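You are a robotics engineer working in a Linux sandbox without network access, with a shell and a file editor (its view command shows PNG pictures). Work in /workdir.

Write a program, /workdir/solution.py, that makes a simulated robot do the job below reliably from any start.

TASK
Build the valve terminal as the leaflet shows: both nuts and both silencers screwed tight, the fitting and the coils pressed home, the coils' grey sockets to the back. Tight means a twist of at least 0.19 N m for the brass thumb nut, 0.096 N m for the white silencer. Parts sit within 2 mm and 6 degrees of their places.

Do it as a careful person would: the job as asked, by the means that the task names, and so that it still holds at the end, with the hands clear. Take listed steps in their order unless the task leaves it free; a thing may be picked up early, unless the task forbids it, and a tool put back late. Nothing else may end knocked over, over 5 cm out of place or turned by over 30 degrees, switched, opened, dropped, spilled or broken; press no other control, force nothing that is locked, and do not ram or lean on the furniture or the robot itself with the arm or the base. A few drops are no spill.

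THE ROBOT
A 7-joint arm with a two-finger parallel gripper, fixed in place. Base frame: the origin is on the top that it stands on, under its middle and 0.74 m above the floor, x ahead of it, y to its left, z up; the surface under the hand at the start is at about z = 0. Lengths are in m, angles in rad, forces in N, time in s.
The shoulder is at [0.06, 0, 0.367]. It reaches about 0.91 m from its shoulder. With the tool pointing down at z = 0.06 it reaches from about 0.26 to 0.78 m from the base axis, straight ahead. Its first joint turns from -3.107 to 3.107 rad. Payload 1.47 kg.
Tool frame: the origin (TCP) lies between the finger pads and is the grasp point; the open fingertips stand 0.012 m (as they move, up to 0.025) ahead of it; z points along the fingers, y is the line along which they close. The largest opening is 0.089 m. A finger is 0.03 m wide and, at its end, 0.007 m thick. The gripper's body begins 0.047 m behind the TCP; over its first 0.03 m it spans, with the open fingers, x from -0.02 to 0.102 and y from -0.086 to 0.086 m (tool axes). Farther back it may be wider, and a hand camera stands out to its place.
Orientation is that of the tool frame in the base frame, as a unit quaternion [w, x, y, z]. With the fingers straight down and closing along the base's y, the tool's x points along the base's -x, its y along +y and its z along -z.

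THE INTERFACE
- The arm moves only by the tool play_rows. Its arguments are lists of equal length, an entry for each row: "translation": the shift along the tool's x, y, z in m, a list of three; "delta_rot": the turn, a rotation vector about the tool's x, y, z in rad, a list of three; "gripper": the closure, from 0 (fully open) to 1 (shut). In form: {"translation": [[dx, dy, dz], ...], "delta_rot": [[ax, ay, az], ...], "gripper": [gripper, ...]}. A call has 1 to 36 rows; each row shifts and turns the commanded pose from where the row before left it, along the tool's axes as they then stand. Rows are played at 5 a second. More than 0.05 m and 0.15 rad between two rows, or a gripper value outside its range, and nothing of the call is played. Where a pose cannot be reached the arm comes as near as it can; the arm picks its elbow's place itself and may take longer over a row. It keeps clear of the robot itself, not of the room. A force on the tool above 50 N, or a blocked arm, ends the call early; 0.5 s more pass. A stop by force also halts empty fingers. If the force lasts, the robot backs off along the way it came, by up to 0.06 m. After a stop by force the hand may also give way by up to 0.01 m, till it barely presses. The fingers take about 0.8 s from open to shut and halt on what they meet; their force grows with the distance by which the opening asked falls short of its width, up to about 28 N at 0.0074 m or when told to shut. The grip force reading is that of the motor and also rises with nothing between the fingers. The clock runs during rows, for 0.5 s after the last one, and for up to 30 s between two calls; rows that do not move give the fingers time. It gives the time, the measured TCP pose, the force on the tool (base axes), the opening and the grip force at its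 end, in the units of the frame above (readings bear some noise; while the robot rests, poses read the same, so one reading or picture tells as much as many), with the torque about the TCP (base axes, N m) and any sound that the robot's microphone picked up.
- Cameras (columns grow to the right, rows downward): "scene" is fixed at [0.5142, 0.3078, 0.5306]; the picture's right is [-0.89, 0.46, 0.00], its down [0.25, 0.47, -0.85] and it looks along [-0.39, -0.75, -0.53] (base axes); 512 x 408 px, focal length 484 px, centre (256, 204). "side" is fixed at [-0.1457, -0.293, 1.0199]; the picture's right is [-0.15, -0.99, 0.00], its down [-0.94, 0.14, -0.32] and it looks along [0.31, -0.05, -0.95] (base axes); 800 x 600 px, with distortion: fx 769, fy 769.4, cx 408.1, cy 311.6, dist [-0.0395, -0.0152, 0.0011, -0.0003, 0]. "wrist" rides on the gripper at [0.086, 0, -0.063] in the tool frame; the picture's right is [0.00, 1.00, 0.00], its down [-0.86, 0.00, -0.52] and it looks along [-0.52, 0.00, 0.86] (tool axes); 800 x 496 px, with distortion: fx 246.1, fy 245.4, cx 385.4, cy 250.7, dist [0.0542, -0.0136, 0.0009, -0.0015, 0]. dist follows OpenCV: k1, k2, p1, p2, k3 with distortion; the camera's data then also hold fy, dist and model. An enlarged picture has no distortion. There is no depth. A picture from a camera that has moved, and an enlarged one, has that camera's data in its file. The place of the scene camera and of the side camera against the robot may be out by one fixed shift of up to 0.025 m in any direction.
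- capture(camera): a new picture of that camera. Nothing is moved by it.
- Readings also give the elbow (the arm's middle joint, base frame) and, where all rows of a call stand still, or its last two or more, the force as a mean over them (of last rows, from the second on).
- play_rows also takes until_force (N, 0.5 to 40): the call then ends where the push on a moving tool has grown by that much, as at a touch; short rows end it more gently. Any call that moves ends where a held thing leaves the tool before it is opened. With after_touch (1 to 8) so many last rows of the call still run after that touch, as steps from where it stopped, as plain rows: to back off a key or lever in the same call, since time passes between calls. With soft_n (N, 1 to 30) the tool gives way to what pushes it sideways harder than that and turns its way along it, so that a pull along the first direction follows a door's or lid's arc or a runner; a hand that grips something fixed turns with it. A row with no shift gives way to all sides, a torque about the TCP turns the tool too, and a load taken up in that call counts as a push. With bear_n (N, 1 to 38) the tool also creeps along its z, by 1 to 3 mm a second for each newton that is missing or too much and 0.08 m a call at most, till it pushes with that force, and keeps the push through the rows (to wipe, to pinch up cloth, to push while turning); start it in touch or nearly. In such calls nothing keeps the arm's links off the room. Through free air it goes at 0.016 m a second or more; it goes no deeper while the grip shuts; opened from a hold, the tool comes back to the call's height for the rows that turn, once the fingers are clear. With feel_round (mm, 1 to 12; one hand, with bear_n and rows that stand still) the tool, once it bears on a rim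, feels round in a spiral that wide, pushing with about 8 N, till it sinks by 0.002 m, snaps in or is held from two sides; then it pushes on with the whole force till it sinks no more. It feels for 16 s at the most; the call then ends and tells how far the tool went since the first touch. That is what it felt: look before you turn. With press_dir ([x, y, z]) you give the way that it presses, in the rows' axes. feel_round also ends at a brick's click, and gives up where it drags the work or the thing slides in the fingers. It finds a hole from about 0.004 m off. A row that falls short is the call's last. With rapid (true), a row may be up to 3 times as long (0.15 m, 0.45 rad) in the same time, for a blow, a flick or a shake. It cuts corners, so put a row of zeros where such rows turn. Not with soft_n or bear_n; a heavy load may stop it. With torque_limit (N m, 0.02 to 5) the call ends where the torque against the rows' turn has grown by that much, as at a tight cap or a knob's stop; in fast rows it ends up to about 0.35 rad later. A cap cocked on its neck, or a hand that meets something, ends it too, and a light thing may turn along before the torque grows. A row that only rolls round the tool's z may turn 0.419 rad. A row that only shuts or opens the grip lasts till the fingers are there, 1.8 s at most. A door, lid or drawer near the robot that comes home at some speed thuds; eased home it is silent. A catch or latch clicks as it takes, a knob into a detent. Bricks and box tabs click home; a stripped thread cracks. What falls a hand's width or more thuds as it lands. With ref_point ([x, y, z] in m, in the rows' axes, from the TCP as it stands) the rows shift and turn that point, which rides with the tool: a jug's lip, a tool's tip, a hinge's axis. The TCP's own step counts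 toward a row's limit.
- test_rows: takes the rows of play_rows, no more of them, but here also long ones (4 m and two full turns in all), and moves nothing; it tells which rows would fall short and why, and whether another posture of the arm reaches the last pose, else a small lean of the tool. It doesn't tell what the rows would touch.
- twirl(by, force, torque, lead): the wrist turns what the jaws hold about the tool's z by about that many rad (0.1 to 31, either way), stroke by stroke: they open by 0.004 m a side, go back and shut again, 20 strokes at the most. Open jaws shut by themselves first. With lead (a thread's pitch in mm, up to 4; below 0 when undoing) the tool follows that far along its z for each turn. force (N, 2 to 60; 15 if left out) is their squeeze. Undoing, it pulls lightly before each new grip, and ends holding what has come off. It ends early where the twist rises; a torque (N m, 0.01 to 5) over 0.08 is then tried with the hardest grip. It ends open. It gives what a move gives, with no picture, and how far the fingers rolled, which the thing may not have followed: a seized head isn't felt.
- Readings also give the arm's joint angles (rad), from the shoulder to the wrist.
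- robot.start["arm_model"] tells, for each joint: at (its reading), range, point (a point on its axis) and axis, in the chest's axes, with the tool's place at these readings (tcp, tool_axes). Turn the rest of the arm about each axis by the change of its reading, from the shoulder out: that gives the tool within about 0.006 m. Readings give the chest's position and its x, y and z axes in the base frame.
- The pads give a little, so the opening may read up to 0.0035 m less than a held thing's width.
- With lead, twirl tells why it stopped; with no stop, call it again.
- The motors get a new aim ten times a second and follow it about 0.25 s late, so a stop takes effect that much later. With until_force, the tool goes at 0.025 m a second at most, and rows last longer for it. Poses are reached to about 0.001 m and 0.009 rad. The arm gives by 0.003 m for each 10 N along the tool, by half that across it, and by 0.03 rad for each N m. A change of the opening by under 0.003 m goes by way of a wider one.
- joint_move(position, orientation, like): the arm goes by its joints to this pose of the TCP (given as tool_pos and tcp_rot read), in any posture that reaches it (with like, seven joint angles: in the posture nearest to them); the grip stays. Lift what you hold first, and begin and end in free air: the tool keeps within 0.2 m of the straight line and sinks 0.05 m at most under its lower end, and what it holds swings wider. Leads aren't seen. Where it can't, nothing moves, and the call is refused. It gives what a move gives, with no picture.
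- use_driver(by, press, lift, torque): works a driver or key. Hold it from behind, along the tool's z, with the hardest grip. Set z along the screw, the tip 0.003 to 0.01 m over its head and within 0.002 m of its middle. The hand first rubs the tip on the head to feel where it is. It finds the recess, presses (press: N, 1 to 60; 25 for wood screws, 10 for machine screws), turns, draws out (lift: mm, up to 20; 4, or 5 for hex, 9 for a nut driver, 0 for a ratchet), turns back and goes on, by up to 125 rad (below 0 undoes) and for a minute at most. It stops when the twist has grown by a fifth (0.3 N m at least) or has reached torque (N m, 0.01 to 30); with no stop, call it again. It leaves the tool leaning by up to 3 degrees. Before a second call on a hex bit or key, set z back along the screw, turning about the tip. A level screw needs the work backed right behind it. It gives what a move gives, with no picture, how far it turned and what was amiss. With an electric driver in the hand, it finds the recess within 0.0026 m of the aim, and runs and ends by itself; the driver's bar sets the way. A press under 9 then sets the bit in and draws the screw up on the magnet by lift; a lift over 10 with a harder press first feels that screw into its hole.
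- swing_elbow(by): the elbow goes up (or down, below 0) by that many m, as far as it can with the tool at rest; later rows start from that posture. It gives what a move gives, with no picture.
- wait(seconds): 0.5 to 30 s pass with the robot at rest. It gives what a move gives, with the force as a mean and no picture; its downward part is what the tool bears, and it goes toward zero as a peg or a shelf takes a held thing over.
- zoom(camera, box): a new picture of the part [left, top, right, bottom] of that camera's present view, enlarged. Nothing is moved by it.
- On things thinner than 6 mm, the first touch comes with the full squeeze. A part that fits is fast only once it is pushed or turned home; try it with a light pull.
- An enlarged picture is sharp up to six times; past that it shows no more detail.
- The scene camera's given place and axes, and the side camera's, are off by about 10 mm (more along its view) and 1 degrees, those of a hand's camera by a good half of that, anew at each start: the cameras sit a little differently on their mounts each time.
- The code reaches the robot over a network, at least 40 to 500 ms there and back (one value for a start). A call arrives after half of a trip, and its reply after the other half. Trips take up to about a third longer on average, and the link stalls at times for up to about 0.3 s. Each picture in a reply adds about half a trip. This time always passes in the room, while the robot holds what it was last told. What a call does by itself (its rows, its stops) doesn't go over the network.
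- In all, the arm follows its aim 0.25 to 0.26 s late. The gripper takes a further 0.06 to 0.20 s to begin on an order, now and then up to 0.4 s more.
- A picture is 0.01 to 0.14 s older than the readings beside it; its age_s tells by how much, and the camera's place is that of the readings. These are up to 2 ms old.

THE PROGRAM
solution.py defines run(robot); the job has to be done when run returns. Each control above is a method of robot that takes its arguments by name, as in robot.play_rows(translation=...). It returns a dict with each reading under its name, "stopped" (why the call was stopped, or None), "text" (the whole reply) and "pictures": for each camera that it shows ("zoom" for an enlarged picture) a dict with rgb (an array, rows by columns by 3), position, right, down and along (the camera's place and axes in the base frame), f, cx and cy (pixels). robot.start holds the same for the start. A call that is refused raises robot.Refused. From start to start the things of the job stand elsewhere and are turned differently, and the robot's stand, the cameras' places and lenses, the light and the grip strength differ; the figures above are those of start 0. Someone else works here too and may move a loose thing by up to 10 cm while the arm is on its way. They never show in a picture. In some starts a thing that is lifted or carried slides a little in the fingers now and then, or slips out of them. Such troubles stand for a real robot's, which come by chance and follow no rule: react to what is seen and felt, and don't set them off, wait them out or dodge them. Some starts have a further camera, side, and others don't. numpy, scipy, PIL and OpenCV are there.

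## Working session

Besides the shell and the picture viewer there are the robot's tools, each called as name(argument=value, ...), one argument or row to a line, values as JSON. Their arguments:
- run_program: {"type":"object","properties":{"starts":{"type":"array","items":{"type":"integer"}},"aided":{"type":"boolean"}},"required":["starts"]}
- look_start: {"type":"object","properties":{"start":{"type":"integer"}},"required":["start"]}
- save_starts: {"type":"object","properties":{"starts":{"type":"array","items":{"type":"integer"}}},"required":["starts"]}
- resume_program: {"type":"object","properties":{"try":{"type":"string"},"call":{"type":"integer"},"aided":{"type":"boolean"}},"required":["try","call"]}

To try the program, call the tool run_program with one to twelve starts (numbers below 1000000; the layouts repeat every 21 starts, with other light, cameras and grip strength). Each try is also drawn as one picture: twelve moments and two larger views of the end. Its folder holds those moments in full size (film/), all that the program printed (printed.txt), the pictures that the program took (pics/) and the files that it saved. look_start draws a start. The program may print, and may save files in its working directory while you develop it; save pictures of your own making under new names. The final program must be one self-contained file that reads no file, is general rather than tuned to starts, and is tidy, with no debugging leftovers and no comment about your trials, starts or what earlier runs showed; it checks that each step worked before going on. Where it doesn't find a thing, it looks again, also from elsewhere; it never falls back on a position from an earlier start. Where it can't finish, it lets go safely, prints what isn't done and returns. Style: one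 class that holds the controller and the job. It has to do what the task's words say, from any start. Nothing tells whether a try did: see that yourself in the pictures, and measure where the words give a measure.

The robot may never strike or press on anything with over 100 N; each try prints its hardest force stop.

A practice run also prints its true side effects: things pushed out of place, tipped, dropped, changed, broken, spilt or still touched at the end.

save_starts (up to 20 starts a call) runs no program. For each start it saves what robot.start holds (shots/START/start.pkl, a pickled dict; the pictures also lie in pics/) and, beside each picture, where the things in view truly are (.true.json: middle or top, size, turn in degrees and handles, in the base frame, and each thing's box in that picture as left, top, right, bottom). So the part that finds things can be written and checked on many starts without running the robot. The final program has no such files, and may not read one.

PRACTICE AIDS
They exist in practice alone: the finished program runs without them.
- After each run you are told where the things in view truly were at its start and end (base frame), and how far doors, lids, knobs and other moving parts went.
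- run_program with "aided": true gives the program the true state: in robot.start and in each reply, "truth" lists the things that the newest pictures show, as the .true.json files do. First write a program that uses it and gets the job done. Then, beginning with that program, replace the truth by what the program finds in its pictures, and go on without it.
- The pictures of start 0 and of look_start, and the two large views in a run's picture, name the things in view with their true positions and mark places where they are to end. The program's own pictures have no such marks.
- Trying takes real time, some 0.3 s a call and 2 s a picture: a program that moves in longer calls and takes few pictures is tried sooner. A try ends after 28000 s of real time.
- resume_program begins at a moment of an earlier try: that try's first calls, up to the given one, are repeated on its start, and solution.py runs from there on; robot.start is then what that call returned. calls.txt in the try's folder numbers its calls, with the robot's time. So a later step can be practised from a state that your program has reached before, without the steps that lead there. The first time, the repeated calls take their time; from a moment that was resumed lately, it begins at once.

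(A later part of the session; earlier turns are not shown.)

```bash
cd /workdir; cat dev/src/70_build.py; ls tmp/grp
```

```text
    # Assembling

    def manifold_in(self, view):
        """The manifold's pose as this view shows it, which takes up what is left of the camera's error."""
        others = self.things(self.manifold)
        if self.held:
            others.append(body(self.held.solids, view.hand @ self.held.grip))
        pose, support = fit(self.manifold, [view], others, (1, 1, 1, .001, .001, .003), reaches=(1.8, 1.2, .8, .6))
        self.note('seat', (inv(self.manifold.pose) @ pose)[:3, 3], turn_of(inv(self.manifold.pose) @ pose) * 1e3, support, view=view, pose=pose, name='manifold') if self.held else None
        return pose if support > .3 else self.manifold.pose

    def line_up(self, at):
        """Brings the held part just above its seat, by a picture of both.

        Gives the seat, the hand's pose for when the part will be home, and the room that the fingers have there.
        A part that has turned in the fingers, or is not seen well in them, is better taken anew.
        """
        held, kind = self.held, KINDS[self.held.name]
        lift, first = kind.entry - kind.seated, held.grip
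        for _ in range(3):
            grip = held.grip
            askew = kind.torque and (abs(grip[0, 3]) > 1.5 or grip[2, 2] > -.9992)
            seating = self.seating(self.relief(), held.name, at, grip, held.hold.width)
            if askew or norm(turn_of(grip @ inv(first))) > .07 or seating is None:
                break
            seat, room = seating
            hover = raised(self.manifold.pose @ seat @ inv(grip), lift + 8)
            if norm(self.aim - hover) > 12 and not self.travel(hover):
                raise RuntimeError('the seat could not be reached')
            self.glide(hover[:3, 3], step=4, until_force=6)
            view, support = self.follow_slip()
            if held.grip is grip:
                if support < .37 - .03 * self.tries:
                    break
                home = self.manifold_in(view) @ seat @ inv(grip)
                self.settle(raised(home, lift + 1.5))
                if self.touching():
                    break
                return seat, home, room
            self.rise(15)
        raise RuntimeError(f'the {held.name} cannot be put on as it sits in the fingers')

    def feel_round(self, force):
        """Feels round on a rim for the seat; tells whether the part sank in or is held from two sides."""
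        caught = self.stay(5, bear_n=force, feel_round=3, press_dir=(-self.aim[2, :3]).tolist())['stopped']
        self.note('FELT', (self.tool() - self.aim)[:3, 3], caught)
        self.aim = self.tool()
        self.check_hold()
        if not caught:
            self.jump(self.aim, self.joints())
        return bool(caught)

    def insert(self, at):
        """Starts the held part into its seat, and gives what line_up gives."""
        kind = KINDS[self.held.name]
        for _ in range(3):
            seat, home, room = self.line_up(at)
            rim, entered = (home[2, 3] + height - kind.seated for height in (kind.entry, kind.entered))
            self.rise(entered - 2 - .3 * kind.push - self.aim[2, 3], step=.7, until_force=kind.push)
            self.note('depth', rim - self.tool()[2, 3], 'need', rim - entered, (self.tool() - home)[:2, 3], self.reading['ft_force'])
            if self.tool()[2, 3] > entered and self.feel_round(kind.push + 1):
                entered = rim - .7
            if self.tool()[2, 3] > entered:
                self.rise(entered - 3 - self.aim[2, 3], step=.7, until_force=2)
            if self.tool()[2, 3] <= entered:
                return seat, home, room
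            self.rise(rim + 8 - self.aim[2, 3])
        raise RuntimeError(f'the {self.held.name} would not go into its seat')

    def put_on(self, name, at):
        """Fetches a part and pushes it on. A threaded one is only started, and stays in the fingers."""
        kind = KINDS[name]
        self.fetch(name, at)
        self.snapped = False
        seat, home, room = self.insert(at)
        if kind.torque:
            self.jump(raised(home, self.tool()[2, 3] - home[2, 3] - 1), self.joints())
        else:
            self.rise(min(home[2, 3] - 2 - self.aim[2, 3], 0), step=1.5, until_force=7)
            self.note('pushed', self.tool()[2, 3] - home[2, 3], self.reading['ft_force'], self.snapped)
            self.release(room)
        self.mounted.append(Record(name=name, solids=kind.solids, pose=self.manifold.pose @ seat, at=at,
                                   home=home[:3, 3], height=self.tool()[2, 3] - home[2, 3], tight=False))

    def take_over(self, name, at):
        """Looks whether a part has fallen into this seat, and if so counts it as put on."""
        kind, hold = KINDS[name], KINDS[name].pinches[0]
        part = Record(name=name, solids=kind.solids, pose=self.manifold.pose @ level(*at, kind.seated), at=at,
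                      tight=False)
        if not self.hover_over(moved(part.pose, (0, -60, 0))[:2], 220):
            return
        view = self.look_at(part)
        place = self.manifold_in(view) @ level(*at, kind.seated)
        freedom = .3, .3, 2, .01, .01, .05 if kind.period else 0
        fixed = [self.manifold] + self.mounted
        pose, support = best_of(fit(body(kind.solids, raised(place, by)), [view], fixed, freedom)
                                for by in np.arange(0, kind.entered - kind.seated + 1, 2.5))
        plan = plan_view(view, self.chart, self.grey, self.table)
        explain(plan, self.things(), [])
        merit, offset = support + likeness(plan, body(kind.solids, pose), 1)[0], inv(place) @ pose
        self.note('SEAT?', name, support, merit, offset[:3, 3], turn_of(offset) * 57.3, view=view, pose=pose, name=name)
        if (support > .45 and merit > 1.15 and norm(offset[:2, 3]) < 1.5 and abs(yaw_of(offset)) < .05
                and offset[2, 2] > .995 and offset[2, 3] < kind.entered - kind.seated + .5):
            part.home = place[:3, 3] + UP * (hold.point[2] - hold.bite + tip_ahead(hold.width))
            part.height = offset[2, 3]
            self.loose = [other for other in self.loose if not engulfs(part, other, 5)]
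            if self.missing(name) < 1:
                self.loose = [other for other in self.loose if other.name != name]
            self.mounted.append(part)
            if not kind.torque:
                self.height_felt(part, 32 if kind.snaps else 10)

    def stroke(self, part, torque, most=STROKE):
        """Screws on, keeping the camera away from the arm, and rolls back; tells whether the torque was reached."""
        home, outward = part.home, azimuth_of(part.home)
        by = float(np.clip(wrap(yaw_of(self.aim) - outward) + STROKE / 2, .5, most))
        reply = self.call('twirl', by=by, lead=1, torque=torque, force=20)
        self.note('twirl', torque, self.tool()[:3, 3] - home, self.gap(), reply['text'].split('\n')[12:], brief='stopped' not in reply['text'] and 'nothing' not in reply['text'])
        self.aim, self.opening = self.tool(), self.gap() - 3.6
        if 'nothing' in reply['text'] or 'its limit' in reply['text']:
            self.open_to(32)
            raise RuntimeError('the part could not be turned')
        back = wrap(outward - yaw_of(self.aim)) + STROKE / 2
        rows = int(abs(back) / .4) + 1
        self.play([[0, 0, 0]] * rows, [[0, 0, -back / rows]] * rows)
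        part.height = max(part.height - by / (2 * np.pi), -.6)
        self.aim = hand_frame(home + UP * part.height, outward + STROKE / 2)
        if norm((self.tool() - self.aim)[:3, 3]) > .9:
            self.settle(self.aim, .6)
        return 'torque asked for' in reply['text']

    def screw(self, part):
        """Turns a started part down till it is tight. Fingers too weak for the torque are asked for a little less."""
        kind = KINDS[part.name]
        if not self.held:
            hand = hand_frame(part.home + UP * part.height, azimuth_of(part.home) + STROKE / 2)
            self.open_to(kind.pinches[0].width + 9)
            if not self.travel(raised(hand, 35)):
                raise RuntimeError(f'the {part.name} could not be reached')
            self.lower_to(raised(hand, 35))
            self.settle(raised(hand, 35), .6)
            self.lower_to(hand)
        self.held = None
        for share in [1] * (4 + int(part.height * 2 * np.pi / STROKE)) + [.92, .92, .86, .86]:
            part.tight = self.stroke(part, share * kind.torque)
            if part.tight:
                self.stroke(part, 1.12 * kind.torque, most=1.2)
                break

    def height_seen(self, part):
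        """Rises and looks: how far a part stands above its place, or None if the picture does not show it there."""
        self.rise(35)
        view = self.look_at(part)
        place = self.manifold_in(view) @ inv(self.manifold.pose) @ part.pose
        freedom = .1, .1, 2, .01, .01, .01 if KINDS[part.name].period else 0
        pose, support = best_of(fit(body(part.solids, raised(place, by)), [view], self.things(self.manifold, part),
                                    freedom, crosswise=True) for by in (0, 3, 7))
        self.note('VERIFY', part.name, (inv(place) @ pose)[:3, 3], turn_of(inv(place) @ pose) * 57.3, support, view=view, pose=pose, name=part.name)
        return (pose - place)[2, 3] if support > .42 and (inv(place) @ pose)[2, 2] > .998 else None

    def height_felt(self, part, force):
        """Presses on a part with the fingertips: how far it then stands above its place."""
        top, relief = top_of(part.solids), self.relief()
        yaws = sorted(yaw_of(part.pose) + np.arange(4) * np.pi / 2,
                      key=lambda yaw: abs(wrap(yaw - azimuth_of(part.pose[:3, 3]))))
        for gap, offset, yaw in product((0, 14), (0, -8), yaws):
            hand = hand_frame(moved(part.pose, (0, offset, top + tip_ahead(gap))), yaw)
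            if self.hand_fits(relief, relief, raised(hand, 2.5), gap, 0, 2) and self.reachable(relief, hand, gap):
                self.open_to(gap)
                if self.travel(raised(hand, 12)):
                    break
        else:
            raise RuntimeError(f'the {part.name} could not be pressed home')
        if self.glide(hand[:3, 3] + 12 * UP, step=4, until_force=4):
            self.settle(raised(hand, 12), .8)
        self.rise(hand[2, 3] - 3 - .4 * force - self.aim[2, 3], step=1, until_force=force)
        height = self.tool()[2, 3] - hand[2, 3]
        self.note('PRESSED', part.name, height, self.reading['ft_force'], self.snapped)
        self.rise(30)
        return height

    def measure(self, part):
        """Finds how far a part stands above its place: by sight, and in doubt by pressing on it."""
        kind = KINDS[part.name]
        height = self.height_seen(part)
        if height is None or abs(height) > 1.3 or (kind.snaps and not self.snapped):
            height = self.height_felt(part, 32 if kind.snaps else 10)
        part.height = height

    def mount_part(self, name, at, done):
        """Does what is left to do of the step that follows so many done ones, and checks that the part is home."""
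        kind = KINDS[name]
        if self.held:
            self.set_down()
        if self.tries and len(self.mounted) == done:
            self.take_over(name, at)
        if len(self.mounted) == done:
            self.put_on(name, at)
        part = self.mounted[-1]
        try:
            if kind.torque and not part.tight:
                self.screw(part)
        except RuntimeError as trouble:
            print(f'While screwing: {trouble}.')
        self.measure(part)
        if kind.torque and -1.7 < part.height < kind.entered - kind.seated + 1:
            part.tight &= part.height < 1.7
            if not part.tight:
                raise RuntimeError(f'the {name} is not tight')
        elif abs(part.height) > 1.7:
            self.mounted.pop()
            self.last_seen[name] = [part.pose[:2, 3]]
            if part.height > 0:
                self.loose.append(Record(name=name, solids=part.solids, pose=raised(part.pose, part.height)))
            raise RuntimeError(f'the {name} is not home')

    def keep_trying(self, step, *arguments):
        """Repeats a step until it works; tells whether it did. A search in vain counts as several tries."""
        self.tries = 0
        while self.tries < 14:
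            try:
                step(*arguments)
                return True
            except Exception as trouble:
                self.note('TROUBLE', trouble, '' if type(trouble) in (RuntimeError, LookupError) else traceback.format_exc())
                print(f'Trouble: {trouble}.')
                self.tries += 5 if isinstance(trouble, LookupError) else 1
        return False

    def let_go(self):
        """Leaves whatever is in the fingers on the table or right below, and takes the hand clear."""
        if self.held and not self.keep_trying(lambda: self.held and self.set_down()):
            self.rise(-self.aim[2, 3], step=3, until_force=4)
            self.release(5)
        self.rise(100)

    def build(self):
        steps = list(LEAFLET)
        if self.keep_trying(self.locate_manifold) and self.keep_trying(self.survey):
            while steps and self.keep_trying(self.mount_part, *steps[0], len(self.mounted)):
                steps.pop(0)
        self.keep_trying(self.let_go)
        print('Not done: ' + ', '.join(name for name, _ in steps) + '.' if steps else 'The valve terminal is built.')
```

```bash
cd /workdir; cat dev/src/40_job.py
```

```text
FULL_OPENING = 88.7
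CRUISE = 345
TALLEST_PART = 60
STROKE = 2.8
SHOVE = 30


def cramped(joints):
    """Whether the upper arm leans back toward the robot's own mast, where it has no room."""
    return -1.68 < joints[0] < -.7 and joints[1] < -.55


class ValveTerminalJob:
    """Controls the arm and does the job. A step that fails raises RuntimeError and is then tried anew."""

    def __init__(self, robot):
        self.robot = robot
        self.reading = robot.start
        self.bias = np.zeros(6)
        self.aim = self.tool()
        self.opening, self.snapped = FULL_OPENING, False
        model, chest = robot.start['arm_model'], np.array(robot.start['chest position'])
        self.joint_zero, self.joint_range = np.array(model['at']), np.array(model['range'])
        self.joint_points, self.joint_axes = (model['point'] + chest) * 1000, unit(np.array(model['axis']))
        self.tool_zero = frame((model['tcp'] + chest) * 1000, turn_of(np.array(model['tool_axes']).T))
        self.lens = robot.start['pictures']['wrist']
        self.mount = inv(self.aim) @ self.camera_of(self.lens)
        self.mount_error = np.eye(4)
        self.stand, self.chance = body(STAND, np.eye(4)), np.random.default_rng(0)
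        self.manifold = self.chart = self.grey = self.table = None
        self.clutter, self.shadow_size = np.ones(CHART_SIZE[::-1], bool), 110
        self.loose, self.mounted, self.held = [], [], None
        self.last_seen, self.hunches, self.failed_grasps, self.tries = {}, [], [], 0

    # Readings and kinematics

    def call(self, control, **arguments):
        self.reading = {**self.reading, 'stopped': None, **getattr(self.robot, control)(**arguments)}
        self.snapped |= 'heard: snap' in self.reading['text']
        self.note('>', control, self.tool()[:3, 3], self.reading['ft_force'], self.gap(), self.reading['stopped'], [l for l in self.reading['text'].split('\n') if 'heard' in l], brief='heard' not in self.reading['text'])
        return self.reading

    def tool(self):
        """The tool's pose as read, corrected by how the camera last saw itself."""
        turn = Rotation.from_quat(np.roll(self.reading['tcp_rot'], -1)).as_rotvec()
        position = np.array(self.reading['tool_pos']) * 1000
        return nudged(frame(position, turn), self.bias, position)

    def joints(self):
        return np.array(self.reading['joint angles'])

    def gap(self):
        return self.reading['finger_gap'] * 1000

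    def touching(self):
        return norm(self.reading['ft_force']) > 6

    def forward(self, joints):
        """The tool's pose, and a point and the axis of each joint."""
        chain, points, axes = np.eye(4), [], []
        for point, axis, angle in zip(self.joint_points, self.joint_axes, joints - self.joint_zero):
            points.append(moved(chain, point))
            axes.append(chain[:3, :3] @ axis)
            link = frame(turn=axis * angle)
            link[:3, 3] = point - link[:3, :3] @ point
            chain = chain @ link
        return chain @ self.tool_zero, np.array(points), np.array(axes)

    def posture(self, pose, like=None, margin=.08, slack=.003):
        """Joint angles for a pose, near the given ones or with the elbow upright; None if it is out of reach."""
        azimuth = azimuth_of(pose[:3, 3])
        joints = np.array([azimuth, .2, 0, 1.9, 0, 1, wrap(azimuth - yaw_of(pose))]) if like is None else like
        low, high = self.joint_range.T + [[margin], [-margin]]
        ease = np.array([1, 1, .3, 1, .6, 1, 1])
        for _ in range(25):
            now, points, axes = self.forward(joints)
            error = np.r_[(pose[:3, 3] - now[:3, 3]) / 1000, turn_of(pose @ inv(now))]
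            if norm(error) < 2e-4:
                break
            slopes = np.r_[np.cross(axes, now[:3, 3] - points).T / 1000, axes.T] * ease
            step = ease * (slopes.T @ np.linalg.solve(slopes @ slopes.T + 1e-4 * np.eye(6), error))
            joints = joints + step * min(1, .4 / np.abs(step).max())
            joints = np.r_[np.clip(joints, low, high)[:6], wrap(joints[6])]
        return joints if norm(error) < slack and low[6] <= joints[6] <= high[6] else None

    # Moves

    def play(self, shifts, turns, **options):
        closure = float(np.clip(1 - self.opening / FULL_OPENING, 0, 1))
        return self.call('play_rows', translation=shifts, delta_rot=turns, gripper=[closure] * len(shifts), **options)

    def stay(self, rows, **options):
        return self.play([[0, 0, 0]] * rows, [[0, 0, 0]] * rows, **options)

    def open_to(self, opening):
        self.opening = min(opening, FULL_OPENING)
        self.stay(3)

    def glide(self, place, step=40, **options):
        """Takes the tool to a place in a straight line; tells whether it got there without a stop."""
        shift = place - self.aim[:3, 3]
        count = int(np.clip(np.ceil(norm(shift) / step), 1, 36))
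        row = self.aim[:3, :3].T @ shift / count / 1000
        stopped = self.play([row.tolist()] * count, [[0, 0, 0]] * count, **options)['stopped']
        if stopped:
            shift = unit(shift) * (unit(shift) @ (self.tool() - self.aim)[:3, 3])
        self.aim = frame(shift) @ self.aim
        self.check_hold()
        return not stopped

    def rise(self, by, **options):
        return self.glide(self.aim[:3, 3] + by * UP, **options)

    def jump(self, pose, joints):
        """Goes by the joints; tells whether it got there."""
        asked = nudged(pose, -self.bias, pose[:3, 3])
        orientation = np.roll(Rotation.from_matrix(asked[:3, :3]).as_quat(), 1)
        try:
            reply = self.call('joint_move', position=(asked[:3, 3] / 1000).tolist(),
                              orientation=orientation.tolist(), like=joints.tolist())
        except self.robot.Refused as refusal:
            self.note('refused', pose[:3, 3], joints, str(refusal)[:150])
            return False
        self.aim = self.tool() if reply['stopped'] else pose
        self.check_hold()
        if reply['stopped']:
            raise RuntimeError('the arm was stopped on its way')
        return True

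    def settle(self, pose, within=.3):
        """Goes to a pose close by, and aims past it for as long as the joints stick short of it."""
        aim = pose
        for _ in range(5):
            if not self.jump(aim, self.joints()):
                raise RuntimeError('a pose was out of reach')
            miss = np.r_[(pose - self.tool())[:3, 3], turn_of(pose @ inv(self.tool()))]
            self.note('miss', miss[:3], miss[3:] * 1e3, brief=True)
            if norm(miss * (1, 1, .3, 20, 20, 50)) < within or self.touching():
                break
            aim = nudged(aim, .8 * miss * (np.abs(miss) > (.1, .1, .2, .002, .002, .002)), aim[:3, 3])

    def check_hold(self):
        """Notices when the held part is gone; it then lies somewhere along the last move."""
        if self.held and self.gap() < self.held.gap - 4:
            held, self.held = self.held, None
            way = self.tool()[:2, 3] - held.spot
            self.last_seen[held.name] = np.linspace(held.spot, held.spot + way, 1 + round(norm(way) / 150))
            self.open_to(held.gap + 4)
            raise RuntimeError(f'the {held.name} slipped out of the fingers')
        if self.held:
            self.held.spot = self.tool()[:2, 3]

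    # Room for the arm

    def relief(self, *but):
        """The heights over the chart, as a function of the margin by which everything is widened.

        What the camera could not name counts as a tall part, and as a leaflet's slope toward the back.
        The chart's rim is taken for a wall.
        """
        clutter = large_patches(cv2.morphologyEx(np.uint8(self.clutter), cv2.MORPH_OPEN, disc(3)), self.shadow_size)
        heights = clutter * np.float32(TALLEST_PART)
        back = np.s_[CHART_ORIGIN[1] + 150:]
        depth = np.cumsum(clutter[back], axis=0, dtype=np.float32)
        leaflet = large_patches(clutter[back], 12000) | (depth > 70)
        np.copyto(heights[back], np.minimum(4 + 2.1 * depth, 272), where=leaflet)
        heights[CHART_ORIGIN[1] + 450:] = heights[:, CHART_ORIGIN[0] + 585:] = 2000
        for thing in self.things(*but):
            for solid in thing.solids:
                corners = moved(self.chart @ thing.pose, solid.corners)
                outline = cv2.convexHull(np.round(corners[:, :2]).astype(np.int32))
                left, top, width, height = cv2.boundingRect(outline)
                patch = heights[max(top, 0):max(top + height, 0), max(left, 0):max(left + width, 0)]
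                if patch.size:
                    drawn = cv2.fillConvexPoly(np.zeros_like(patch), outline - np.maximum((left, top), 0),
                                               float(corners[:, 2].max() + 1.5))
                    np.maximum(patch, drawn, out=patch)
        return lru_cache(maxsize=None)(
            lambda margin: cv2.dilate(heights, disc(margin) if margin < 5 else np.ones((2 * margin + 1,) * 2)))

    def charted(self, layer, points):
        columns, rows = np.clip(moved(self.chart, points)[:, :2] + .5, 0, np.array(CHART_SIZE) - 1).astype(int).T
        return layer[rows, columns]

    def depth_in(self, heights, points):
        """How far the deepest of these points lies under the relief."""
        return (self.charted(heights, points) - points[:, 2]).max()

    def arm_points(self, joints):
        """The tool's pose, and points on the underside of the forearm and the wrist."""
        pose, points, _ = self.forward(joints)
        spine = np.r_[np.linspace(points[3], points[5], 9)[2:], np.linspace(points[6], moved(pose, (0, 0, -190)), 3)]
        ball = unit(lattice((-1, 0, 1), (-1, 0, 1), (-1, 0))) * 52
        points = (spine[:, None] + ball).reshape(-1, 3)
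        return pose, points[norm(points[:, :2] - SHOULDER, axis=1) > 95]

    def shortfall(self, relief, joints, gap):
        """How much higher the arm and its load must be to pass over everything, also over a part put there unseen."""
        pose, arm = self.arm_points(joints)
        carried = [finger_points(round(gap))[::5], PALM_POINTS]
        if self.held:
            carried.append(moved(self.held.grip, skin(self.held.solids, 10)))
        points = np.r_[arm, moved(pose, np.concatenate(carried))]
        return max(self.depth_in(relief(15), points), TALLEST_PART - points[:, 2].min()) + 14

    def reachable(self, relief, pose, gap):
        """Whether the arm can come straight down to this pose."""
        flange = moved(pose, (0, 0, -150))
        if norm(flange[:2] - SHOULDER) < 165 + 12 * abs(wrap(yaw_of(pose) - azimuth_of(flange))):
            return False
        joints = self.posture(pose)
        if joints is None or self.depth_in(relief(15), self.arm_points(joints)[1]) > 0:
            return False
        for height in (90, 145, 200, 330):
            joints = self.posture(raised(pose, max(0, height - pose[2, 3])), joints)
            if joints is None or (height != 200 and cramped(joints)):
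                return False
            if height >= 200 and self.shortfall(relief, joints, gap) < 0:
                return True
        return False

    def route(self, relief, pose, swing):
        """The lowest clear way to above a pose: the rise at the start and the joints to pass, or None.

        With swing, the way leads round the shoulder at that radius.
        """
        height = min(self.aim[2, 3], pose[2, 3])
        while height < 480:
            start, goal = (raised(end, max(0, height - end[2, 3])) for end in (self.aim, pose))
            stops = [self.posture(start, self.joints(), -.1, slack=.05), self.posture(goal, margin=.04)]
            if any(joints is None for joints in stops):
                return None
            if swing:
                stops[1:1] = [self.posture(hand_frame((*from_shoulder(swing, joints[0]), max(height, 200)), joints[0]))
                              for joints in stops]
                if any(joints is None for joints in stops):
                    return None
            legs = [np.linspace(one, other, 2 + int(np.abs((other - one) * (30, 30, 10, 20, 8, 8, 5)).max()))
                    for one, other in zip(stops, stops[1:])]
            if any(cramped(joints) for leg in legs for joints in (leg[-1:] if cramped(leg[0]) else leg)):
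                return None
            need = max(self.shortfall(relief, joints, self.gap()) for joints in np.concatenate(legs))
            if need < 0:
                passes = [np.linspace(one, other, 2 + int(np.abs((other - one) * (1, 1, 0, 1, 1.5, 1.5, 0)).max()))[1:]
                          for one, other in zip(stops, stops[1:])]
                return start[2, 3] - self.aim[2, 3], np.concatenate(passes), goal
            height += need + 4
        return None

    def travel(self, pose):
        """Goes up and across to above a pose, as low as is clear; tells whether it got there."""
        relief = self.relief()
        for swing in (0, 330, 280, 215):
            route = self.route(relief, pose, swing)
            if route:
                rise, passes, goal = route
                if rise > .5 and not self.rise(rise):
                    raise RuntimeError('the hand could not rise')
                poses = [self.forward(joints)[0] for joints in passes[:-1]] + [goal]
                if all(map(self.jump, poses, passes)):
                    return True
        self.note('no route', pose[:3, 3], self.joints(), self.aim[:3, 3])
        return False

    def lower_to(self, pose):
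        if self.aim[2, 3] > pose[2, 3] + 1 and not self.glide(pose[:3, 3], step=4, until_force=6):
            raise RuntimeError('the hand met something on its way down')

    # Looking

    @staticmethod
    def camera_of(picture):
        axes = np.array([picture['right'], picture['down'], picture['along']]).T
        return frame(np.array(picture['position']) * 1000, turn_of(axes))

    def look(self, point, width):
        """An enlarged wrist picture about that many mm wide around the point."""
        local = moved(inv(self.tool() @ self.mount @ self.mount_error), point)
        lens, size = self.lens, np.array(self.lens['rgb'].shape[1::-1])
        matrix = np.array([[lens['f'], 0, lens['cx']], [0, lens.get('fy', lens['f']), lens['cy']], [0, 0, 1]])
        middle = cv2.projectPoints(local[None], np.zeros(3), np.zeros(3), matrix,
                                   np.array(lens.get('dist', np.zeros(5)), float))[0].ravel()
        half = size * np.clip(lens['f'] * width / max(local[2], 1) / size[0], 1 / 6, .9) / 2
        middle = np.clip(middle, half + 1, size - half - 1)
        picture = self.call('zoom', camera='wrist', box=np.r_[middle - half, middle + half].tolist())['pictures']['zoom']
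        given, read = self.camera_of(picture), self.tool()
        hand = given @ inv(self.mount)
        if self.manifold:
            self.bias += np.r_[(hand - read)[:3, 3], turn_of(hand @ inv(read))]
            self.aim = hand @ inv(read) @ self.aim
        return Record(rgb=picture['rgb'], size=np.array(picture['rgb'].shape[1::-1]),
                      focal=picture['f'], centre=np.array([picture['cx'], picture['cy']]),
                      smooth=np.log(cv2.GaussianBlur(picture['rgb'].astype(np.float32), (0, 0), 1) + 20),
                      given=given, pose=given @ self.mount_error, hand=hand, read=read,
                      fingers=body(finger_solids(round(self.gap())), hand))

    def look_at(self, thing):
        corners = moved(thing.pose, corners_of(thing.solids))
        return self.look(corners.mean(0), 170 + 1.5 * norm(np.ptp(corners, axis=0)))

    def camera_over(self, spot, height, turn):
        return hand_frame((*spot, height), azimuth_of(spot) + turn, .26) @ frame(-self.mount[:3, 3])

    def hover_over(self, spot, lowest, first_turn=0):
        """Takes the camera as straight above a spot, and as near to the given height, as is clear."""
        relief, refusals = self.relief(), 0
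        toward = unit(self.manifold.pose[:2, 3] - spot)
        for pull, height, turn in product((0, 40, 80, 130, 200), np.arange(lowest, 440, 50),
                                          first_turn + np.array([0, 1.2, -1.2, 2.3, -2.3])):
            pose = self.camera_over(spot + pull * toward, height, turn)
            joints = self.posture(pose) if norm(pose[:2, 3] - SHOULDER) > 215 else None
            if joints is not None and not cramped(joints) and self.shortfall(relief, joints, self.gap()) < 0:
                if self.travel(pose):
                    self.lower_to(pose)
                    return True
                refusals += 1
                if refusals > 3:
                    break
        return False

    def overlook(self, spot, width, lowest, first_turn=0):
        return self.look(np.r_[spot, 10], width) if self.hover_over(spot, lowest, first_turn) else None

    def locate_manifold(self):
        """Looks for the manifold from well above everything, first near and straight ahead."""
        self.rise(max(0, CRUISE + 40 - self.aim[2, 3]))
        for radius, azimuth in product((420, 330, 540), (-.3, .35, -.95, 0, -.6, .8, -1.4)):
            spot = from_shoulder(radius, azimuth)
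            view = self.glance(spot, 520)
            rough = find_manifold(view) if view else None
            if rough is not None and self.calibrate(rough):
                return
        raise RuntimeError('the manifold was not found')

    def glance(self, spot, width):
        pose = self.camera_over(from_shoulder(max(norm(spot - SHOULDER), 455), azimuth_of(spot)), CRUISE + 90, 0)
        joints = self.posture(pose)
        return self.look(np.r_[spot, 0], width) if joints is not None and self.jump(pose, joints) else None

    def calibrate(self, rough):
        """Views the manifold from all round, which gives its pose, its grey and the camera's true mount."""
        view = self.glance(rough[:2, 3], 400)
        rough = find_manifold(view) if view else None
        if rough is None:
            return False
        table = np.median(hues(view.rgb[::8, ::8]).reshape(-1, 3), 0)
        sightings = []
        for turn, place in ((-2.5, (-50, 0, 190)), (-1.25, (50, -15, 135)), (0, (0, 15, 200)),
                            (1.25, (-50, -15, 135)), (2.5, (50, 0, 150))):
            place = moved(level(*rough[:2, 3], 0, yaw_of(rough)), place)
            pose = hand_frame(place, azimuth_of(place) + turn) @ frame((-25, 0, 0))
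            joints = self.posture(pose)
            if joints is None or not self.jump(pose, joints):
                continue
            view = self.look(moved(rough, (0, 0, DECK)), 330)
            seen = find_manifold(view)
            if seen is not None:
                seen, support = fit(body(MANIFOLD, seen), [view], [], (5, 5, 5, .02, .02, .03))
                self.note('cal', turn, seen[:3, 3], support, view=view, pose=seen)
                deck = project(view, moved(seen, lattice(np.arange(-110, 110, 4), np.arange(-28, 28, 4), [DECK])))
                sightings.append(Record(pose=seen, edges=trace(view, body(MANIFOLD, seen), [], .6),
                                        grey=np.median(hues(sample(view.rgb, deck[None]))[0], 0)))
        sightings = max(([one for one in sightings if norm(turn_of(inv(one.pose) @ other.pose)) < .2]
                         for other in sightings), key=len, default=[])
        if len(sightings) >= 3:
            first = sightings[0].pose
            mount_error, pose, scatter = adjust_mount(sightings, level(*first[:2, 3], 0, yaw_of(first)))
            self.note('mount', mount_error[:3, 3], turn_of(mount_error) * 1e3, pose[:2, 3], yaw_of(pose), scatter)
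            if scatter < .4:
                self.mount = given_mount([one.edges.view for one in sightings])
                self.note('given', self.mount[:3, 3], turn_of(self.mount) * 1e3)
                self.mount_error, self.manifold = mount_error, body(MANIFOLD + MANIFOLD_TRIM, pose)
                self.chart = level(*CHART_ORIGIN) @ inv(pose)
                self.grey, self.table = np.median([one.grey for one in sightings], 0), table
                return True
        self.rise(CRUISE - self.aim[2, 3])
        return False
```

run_program(
  starts=[2,5,7,9,13,18],
  aided=true,
)

```text
start 2: the program ran to its end; ended at 1236 s after 701 calls; force stops 0; side effects: none; picture: runs/027_start2/film.png
truly, at the start (base frame, m): green seal plate middle [0.204, 0.15, 0.018], turned -41.0 degrees; blue valve middle [0.28, -0.033, 0.029], turned -109.0 degrees; green seal plate middle [0.244, 0.114, 0.018], turned -41.0 degrees; red valve middle [0.407, 0.225, 0.029], turned 136.0 degrees; green seal plate middle [0.285, 0.078, 0.018], turned -41.0 degrees; yellow valve middle [0.279, -0.133, 0.029], turned -20.0 degrees; clamp bar middle [0.572, -0.01, 0.006], turned 134.0 degrees; black solenoid coil middle [0.717, -0.256, 0.013], turned 106.0 degrees; black solenoid coil middle [0.462, 0.035, 0.013], turned -70.0 degrees; black solenoid coil middle [0.42, -0.272, 0.013], turned -39.0 degrees; brass thumb nut middle [0.357, -0.112, 0.011], turned 8.0 degrees; brass thumb nut middle [0.676, -0.158, 0.011], turned -169.0 degrees; white silencer middle [0.797, -0.252, 0.022], turned -84.0 degrees; white silencer middle [0.6, -0.142, 0.022], turned -115.0 degrees; blue supply fitting middle [0.492, -0.278, 0.014], turned 25.0 degrees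; fitting holder middle [0.614, -0.302, 0.007], turned -45.0 degrees
truly, at the end (base frame, m): green seal plate middle [0.454, -0.101, 0.032], turned -45.0 degrees; blue valve middle [0.28, -0.033, 0.029], turned -109.0 degrees; green seal plate middle [0.427, -0.073, 0.032], turned -45.0 degrees; red valve middle [0.407, 0.225, 0.029], turned 136.0 degrees; green seal plate middle [0.481, -0.128, 0.032], turned -44.0 degrees; yellow valve middle [0.279, -0.133, 0.029], turned -20.0 degrees; clamp bar middle [0.572, -0.01, 0.006], turned 134.0 degrees; black solenoid coil middle [0.717, -0.256, 0.013], turned 106.0 degrees; black solenoid coil middle [0.462, 0.035, 0.013], turned -70.0 degrees; black solenoid coil middle [0.42, -0.272, 0.013], turned -39.0 degrees; brass thumb nut middle [0.357, -0.112, 0.011], turned 8.0 degrees; brass thumb nut middle [0.676, -0.158, 0.011], turned -169.0 degrees; white silencer middle [0.532, -0.17, 0.045], turned 37.0 degrees; white silencer middle [0.385, -0.023, 0.045], turned -29.0 degrees; fitting holder middle [0.614, -0.302, 0.007], turned -45.0 degrees; leaflet middle [0.671, 0.103, 0.133], turned -46.0 degrees
fitting:ok/2 silencer:ok/2 silencer:ok/2 plate:ok/2 plate:ok/2 plate:ok/1 real 720 cpu 104

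start 5: the program ran to its end; ended at 1773 s after 586 calls; force stops 0; side effects: none; picture: runs/027_start5/film.png
truly, at the start (base frame, m): green seal plate middle [0.637, 0.361, 0.018], turned -117.0 degrees; blue valve middle [0.819, 0.229, 0.029], turned -122.0 degrees; green seal plate middle [0.612, 0.313, 0.018], turned -117.0 degrees; red valve middle [0.309, 0.326, 0.029], turned -39.0 degrees; green seal plate middle [0.587, 0.265, 0.018], turned -117.0 degrees; yellow valve middle [0.712, 0.206, 0.029], turned 81.0 degrees; clamp bar middle [0.52, 0.136, 0.006], turned 48.0 degrees; black solenoid coil middle [0.268, -0.235, 0.013], turned -15.0 degrees; black solenoid coil middle [0.227, 0.193, 0.013], turned 159.0 degrees; black solenoid coil middle [0.192, -0.264, 0.013], turned 134.0 degrees; brass thumb nut middle [0.324, 0.198, 0.011], turned -71.0 degrees; brass thumb nut middle [0.107, -0.182, 0.011], turned 28.0 degrees; white silencer middle [0.376, -0.044, 0.022], turned -42.0 degrees; white silencer middle [0.306, -0.059, 0.022], turned -96.0 degrees; blue supply fitting middle [0.171, 0.049, 0.014], turned -103.0 degrees; seal rest middle [0.612, 0.313, 0.008], turned -117.0 degrees
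truly, at the end (base frame, m): green seal plate middle [0.367, 0.085, 0.032], turned -134.0 degrees; blue valve middle [0.421, 0.138, 0.062], turned -136.0 degrees; green seal plate middle [0.394, 0.111, 0.032], turned -136.0 degrees; red valve middle [0.395, 0.112, 0.062], turned -135.0 degrees; green seal plate middle [0.421, 0.138, 0.032], turned -136.0 degrees; yellow valve middle [0.367, 0.085, 0.062], turned -135.0 degrees; clamp bar middle [0.421, 0.135, 0.071], turned 18.0 degrees; black solenoid coil middle [0.268, -0.235, 0.013], turned -15.0 degrees; black solenoid coil middle [0.227, 0.193, 0.013], turned 159.0 degrees; black solenoid coil middle [0.192, -0.264, 0.013], turned 134.0 degrees; brass thumb nut middle [0.324, 0.198, 0.011], turned -71.0 degrees; brass thumb nut middle [0.107, -0.182, 0.011], turned 28.0 degrees; white silencer middle [0.376, -0.044, 0.022], turned -42.0 degrees; white silencer middle [0.306, -0.059, 0.022], turned -96.0 degrees; blue supply fitting middle [0.457, 0.145, 0.035], turned -148.0 degrees; fitting holder middle [0.193, -0.048, 0.007], turned -135.0 degrees
blue valve:ok/1 red valve:ok/1 yellow valve:ok/2 bar:FAIL/14 real 1712 cpu 1008

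start 7: the program ran to its end; ended at 1622 s after 732 calls; force stops 0; side effects: none; picture: runs/027_start7/film.png
truly, at the start (base frame, m): green seal plate middle [0.296, 0.178, 0.018], turned -45.0 degrees; blue valve middle [0.388, -0.13, 0.029], turned 43.0 degrees; green seal plate middle [0.334, 0.14, 0.018], turned -45.0 degrees; red valve middle [0.34, 0.282, 0.029], turned 149.0 degrees; green seal plate middle [0.372, 0.102, 0.018], turned -45.0 degrees; yellow valve middle [0.249, 0.016, 0.029], turned -134.0 degrees; clamp bar middle [0.582, -0.041, 0.006], turned -41.0 degrees; black solenoid coil middle [0.698, -0.456, 0.013], turned -121.0 degrees; black solenoid coil middle [0.635, -0.162, 0.013], turned 68.0 degrees; black solenoid coil middle [0.776, -0.366, 0.013], turned -83.0 degrees; brass thumb nut middle [0.487, -0.067, 0.011], turned -124.0 degrees; brass thumb nut middle [0.409, -0.277, 0.011], turned 62.0 degrees; white silencer middle [0.725, -0.134, 0.022], turned -155.0 degrees; white silencer middle [0.342, -0.189, 0.022], turned -105.0 degrees; blue supply fitting middle [0.769, -0.266, 0.014], turned -67.0 degrees; seal rest middle [0.334, 0.14, 0.008], turned -45.0 degrees
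truly, at the end (base frame, m): green seal plate middle [0.481, -0.128, 0.032], turned -45.0 degrees; blue valve middle [0.428, -0.074, 0.062], turned -45.0 degrees; green seal plate middle [0.455, -0.1, 0.032], turned -45.0 degrees; red valve middle [0.455, -0.101, 0.062], turned -45.0 degrees; green seal plate middle [0.428, -0.074, 0.032], turned -45.0 degrees; yellow valve middle [0.482, -0.127, 0.062], turned -46.0 degrees; clamp bar middle [0.445, -0.11, 0.069], turned -45.0 degrees; black solenoid coil middle [0.497, -0.113, 0.076], turned -45.0 degrees; black solenoid coil middle [0.443, -0.059, 0.076], turned -45.0 degrees; black solenoid coil middle [0.47, -0.086, 0.076], turned -46.0 degrees; brass thumb nut middle [0.398, -0.063, 0.086], turned 166.0 degrees; brass thumb nut middle [0.492, -0.156, 0.086], turned -8.0 degrees; white silencer middle [0.725, -0.134, 0.022], turned -155.0 degrees; white silencer middle [0.342, -0.189, 0.022], turned -105.0 degrees; blue supply fitting middle [0.421, -0.038, 0.035], turned 2.0 degrees; fitting holder middle [0.614, -0.302, 0.007], turned -45.0 degrees
nut:ok/2 nut:ok/2 coil:ok/1 coil:ok/2 coil:ok/2 real 929 cpu 142

start 9: the program ran to its end; ended at 648 s after 377 calls; force stops 0; side effects: none; picture: runs/027_start9/film.png
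truly, at the start (base frame, m): green seal plate middle [0.146, 0.307, 0.018], turned 0.0 degrees; blue valve middle [0.439, 0.1, 0.029], turned 146.0 degrees; green seal plate middle [0.2, 0.307, 0.018], turned 0.0 degrees; red valve middle [0.263, 0.124, 0.029], turned -8.0 degrees; green seal plate middle [0.254, 0.307, 0.018], turned 0.0 degrees; yellow valve middle [0.121, 0.429, 0.029], turned 90.0 degrees; clamp bar middle [0.395, 0.334, 0.006], turned -17.0 degrees; black solenoid coil middle [0.333, 0.258, 0.013], turned 161.0 degrees; black solenoid coil middle [0.707, 0.006, 0.013], turned -115.0 degrees; black solenoid coil middle [0.791, 0.359, 0.013], turned -32.0 degrees; brass thumb nut middle [0.431, 0.263, 0.011], turned -89.0 degrees; brass thumb nut middle [0.583, -0.042, 0.011], turned -120.0 degrees; white silencer middle [0.306, 0.054, 0.022], turned 85.0 degrees; white silencer middle [0.738, 0.306, 0.022], turned 147.0 degrees; blue supply fitting middle [0.7, 0.41, 0.014], turned 165.0 degrees; leaflet middle [0.428, 0.506, 0.133], turned 1.0 degrees
truly, at the end (base frame, m): green seal plate middle [0.481, 0.2, 0.032], turned 0.0 degrees; blue valve middle [0.44, 0.188, 0.052], turned -3.0 degrees; green seal plate middle [0.443, 0.2, 0.032], turned 0.0 degrees; red valve middle [0.263, 0.124, 0.029], turned -8.0 degrees; green seal plate middle [0.404, 0.2, 0.032], turned -1.0 degrees; yellow valve middle [0.121, 0.429, 0.029], turned 90.0 degrees; clamp bar middle [0.395, 0.334, 0.006], turned -17.0 degrees; black solenoid coil middle [0.333, 0.258, 0.013], turned 161.0 degrees; black solenoid coil middle [0.707, 0.006, 0.013], turned -115.0 degrees; black solenoid coil middle [0.791, 0.359, 0.013], turned -32.0 degrees; brass thumb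 nut middle [0.431, 0.263, 0.011], turned -89.0 degrees; brass thumb nut middle [0.583, -0.042, 0.011], turned -120.0 degrees; white silencer middle [0.306, 0.054, 0.022], turned 85.0 degrees; white silencer middle [0.738, 0.306, 0.022], turned 147.0 degrees; blue supply fitting middle [0.375, 0.221, 0.035], turned -127.0 degrees; fitting holder middle [0.698, 0.17, 0.007], turned 0.0 degrees
blue valve:FAIL/16 real 499 cpu 133

start 13: the program ran to its end; ended at 3480 s after 1703 calls; force stops 1, the hardest at 50 N; side effects: none; picture: runs/027_start13/film.png
truly, at the start (base frame, m): green seal plate middle [0.26, -0.019, 0.018], turned -116.0 degrees; blue valve middle [0.408, -0.096, 0.029], turned -126.0 degrees; green seal plate middle [0.236, -0.068, 0.018], turned -116.0 degrees; red valve middle [0.334, -0.282, 0.029], turned 145.0 degrees; green seal plate middle [0.213, -0.116, 0.018], turned -116.0 degrees; yellow valve middle [0.354, 0.094, 0.029], turned 106.0 degrees; clamp bar middle [0.394, -0.311, 0.006], turned -83.0 degrees; black solenoid coil middle [0.305, -0.413, 0.013], turned 111.0 degrees; black solenoid coil middle [0.353, -0.495, 0.013], turned -14.0 degrees; black solenoid coil middle [0.306, -0.594, 0.013], turned -63.0 degrees; brass thumb nut middle [0.334, -0.368, 0.011], turned 91.0 degrees; brass thumb nut middle [0.403, -0.433, 0.011], turned 148.0 degrees; white silencer middle [0.081, -0.529, 0.022], turned 14.0 degrees; white silencer middle [0.287, -0.546, 0.022], turned -89.0 degrees; blue supply fitting middle [0.195, -0.718, 0.014], turned 119.0 degrees; leaflet middle [0.555, -0.343, 0.133], turned -90.0 degrees
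truly, at the end (base frame, m): green seal plate middle [0.25, -0.38, 0.032], turned 90.0 degrees; blue valve middle [0.25, -0.304, 0.062], turned -90.0 degrees; green seal plate middle [0.25, -0.343, 0.032], turned 90.0 degrees; red valve middle [0.25, -0.342, 0.062], turned -90.0 degrees; green seal plate middle [0.249, -0.305, 0.032], turned -90.0 degrees; yellow valve middle [0.25, -0.381, 0.062], turned -90.0 degrees; clamp bar middle [0.238, -0.342, 0.069], turned -90.0 degrees; black solenoid coil middle [0.271, -0.304, 0.076], turned -93.0 degrees; black solenoid coil middle [0.442, -0.347, 0.012], turned 48.0 degrees; black solenoid coil middle [0.306, -0.594, 0.013], turned -63.0 degrees; brass thumb nut middle [0.237, -0.277, 0.086], turned 65.0 degrees; brass thumb nut middle [0.237, -0.408, 0.086], turned 62.0 degrees; white silencer middle [0.081, -0.529, 0.022], turned 14.0 degrees; white silencer middle [0.287, -0.546, 0.022], turned -89.0 degrees; blue supply fitting middle [0.271, -0.275, 0.035], turned 164.0 degrees; fitting holder middle [0.22, -0.598, 0.007], turned -90.0 degrees
nut:ok/1 nut:FAIL/14 coil:FAIL/17 coil:FAIL/15 coil:FAIL/15 real 2081 cpu 327

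start 18: the program ran to its end; ended at 838 s after 473 calls; force stops 0; side effects: none; picture: runs/027_start18/film.png
truly, at the start (base frame, m): green seal plate middle [0.298, 0.227, 0.018], turned -47.0 degrees; blue valve middle [0.293, -0.052, 0.029], turned -168.0 degrees; green seal plate middle [0.334, 0.187, 0.018], turned -47.0 degrees; red valve middle [0.195, 0.113, 0.029], turned 133.0 degrees; green seal plate middle [0.371, 0.148, 0.018], turned -47.0 degrees; yellow valve middle [0.344, -0.135, 0.029], turned 96.0 degrees; clamp bar middle [0.466, -0.361, 0.006], turned -76.0 degrees; black solenoid coil middle [0.572, -0.012, 0.013], turned -163.0 degrees; black solenoid coil middle [0.599, -0.155, 0.013], turned 93.0 degrees; black solenoid coil middle [0.73, -0.304, 0.013], turned 103.0 degrees; brass thumb nut middle [0.306, 0.018, 0.011], turned -8.0 degrees; brass thumb nut middle [0.447, 0.004, 0.011], turned 152.0 degrees; white silencer middle [0.62, -0.053, 0.022], turned -158.0 degrees; white silencer middle [0.763, -0.133, 0.022], turned -118.0 degrees; blue supply fitting middle [0.661, -0.415, 0.014], turned 75.0 degrees; leaflet middle [0.645, 0.137, 0.133], turned -45.0 degrees
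truly, at the end (base frame, m): green seal plate middle [0.481, -0.128, 0.032], turned 136.0 degrees; blue valve middle [0.293, -0.052, 0.029], turned -168.0 degrees; green seal plate middle [0.455, -0.1, 0.032], turned -45.0 degrees; red valve middle [0.195, 0.113, 0.029], turned 133.0 degrees; green seal plate middle [0.427, -0.073, 0.032], turned -45.0 degrees; yellow valve middle [0.344, -0.135, 0.029], turned 96.0 degrees; clamp bar middle [0.466, -0.361, 0.006], turned -76.0 degrees; black solenoid coil middle [0.572, -0.012, 0.013], turned -163.0 degrees; black solenoid coil middle [0.599, -0.155, 0.013], turned 93.0 degrees; black solenoid coil middle [0.73, -0.304, 0.013], turned 103.0 degrees; brass thumb nut middle [0.306, 0.018, 0.011], turned -8.0 degrees; brass thumb nut middle [0.447, 0.004, 0.011], turned 152.0 degrees; white silencer middle [0.385, -0.023, 0.045], turned -177.0 degrees; white silencer middle [0.532, -0.17, 0.045], turned -113.0 degrees; blue supply fitting middle [0.421, -0.038, 0.035], turned -80.0 degrees; fitting holder middle [0.614, -0.302, 0.007], turned -45.0 degrees
fitting:ok/2 silencer:ok/1 silencer:ok/1 plate:ok/2 plate:ok/2 plate:ok/2 real 502 cpu 71
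```

```bash
cd /workdir
for s in 5 9; do echo == $s; grep -E "DROP|TROUBLE|SEAT|SHOVE|SLIP|FELT|PRESSED|TRUTH|refused|no route|stereo" runs/027_start$s/trace.txt | cut -c1-200 | head -70; done
```

```text
== 5
[299] DROP hover blue valve [421.   139.55  46.19]
[304] TROUBLE the blue valve slipped out of the fingers 
[306] SEAT? blue valve 0.767 1.66 [-0.2   0.01 -0.48] [ 0.04  0.08 -0.52]
[317] PRESSED blue valve -0.655 [-0.6, -1.0, 1.0] False
[339] DROP above red valve [393.99 112.03 110.04]
[344] TROUBLE the red valve slipped out of the fingers 
[346] SEAT? red valve 0.82 1.651 [-0.25  0.09 -0.4 ] [ 0.01  0.05 -0.32]
[358] PRESSED red valve 0.028 [0.4, -0.5, -0.2] False
[370] PRESSED red valve -0.128 [-0.8, 0.3, 0.6] False
[397] DROP above yellow valve [367.22  85.4  108.59]
[401] TROUBLE the yellow valve slipped out of the fingers 
[408] SEAT? yellow valve 0.147 0.484 [ 0.1  -0.15 -0.86] [-0.09 -0.04 -1.48]
[425] stereo yellow valve [364.88 102.88  35.75] 12.736 0.694
[481] DROP way yellow valve [387.75 224.07 112.32]
[485] TROUBLE the yellow valve slipped out of the fingers 
[488] SEAT? yellow valve 0.105 0.268 [ 0.08 -0.15 -1.21] [-0.11  0.03  2.1 ]
[498] stereo yellow valve [313.99 302.34  11.63] 87.508 0.646
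[606] DROP way bar [418.17 127.4  111.05]
[611] TROUBLE the bar slipped out of the fingers 
[614] SEAT? bar 0.258 0.892 [ 0.04 -0.09  7.59] [-0.06 -0.04 -0.25]
[874] TROUBLE a bar was not found 
[900] SEAT? bar 0.243 0.885 [0.03 0.01 7.18] [-0.02 -0.02 -0.31]
[1157] TROUBLE a bar was not found 
[1182] SEAT? bar 0.273 0.909 [ 0.11 -0.04  7.33] [-0.02 -0.15 -0.36]
[1366] stereo bar [383.16  64.59   0.63] 4.36 0.991
[1387] stereo bar [369.25  59.    -3.86] 32.048 1.0
[1409] stereo bar [366.04  51.53  -8.43] 12.886 1.0
[1506] TROUBLE no way was found to take the bar 
[1513] SEAT? bar 0.241 0.874 [-0.01 -0.13  9.94] [ 0.09  0.   -1.19]
[1637] TROUBLE no way was found to take the bar 
[1644] SEAT? bar 0.26 0.894 [0.06 0.05 6.88] [-0.01 -0.1  -0.25]
[1771] TROUBLE no way was found to take the bar 
== 9
[271] DROP way blue valve [408.13 194.16 102.66]
[275] TROUBLE the blue valve slipped out of the fingers 
[279] SEAT? blue valve 0.25 0.442 [ 0.3  -0.1   1.52] [-0.05  0.05  0.06]
[390] TROUBLE a blue valve was not found 
[397] SEAT? blue valve 0.264 0.456 [ 0.34 -0.02 -0.96] [ 0.05  0.09 -0.16]
[459] no route [-49.27 269.96 186.98] [ 1.54 -0.67 -0.02  3.06  0.34  0.81 -1.93] [ 26.41 219.19 187.11]
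[459] no route [-49.27 269.96 236.98] [ 1.54 -0.67 -0.02  3.06  0.34  0.81 -1.93] [ 26.41 219.19 187.11]
[517] TROUBLE a blue valve was not found 
[524] SEAT? blue valve 0.293 0.484 [ 0.39 -0.12  0.21] [-0.    0.09 -0.37]
[586] no route [-48.63 269.81 186.98] [ 1.54 -0.67 -0.01  3.06  0.34  0.81 -1.92] [ 26.54 218.93 186.83]
[586] no route [-48.63 269.81 236.98] [ 1.54 -0.67 -0.01  3.06  0.34  0.81 -1.92] [ 26.54 218.93 186.83]
[645] TROUBLE a blue valve was not found 
```

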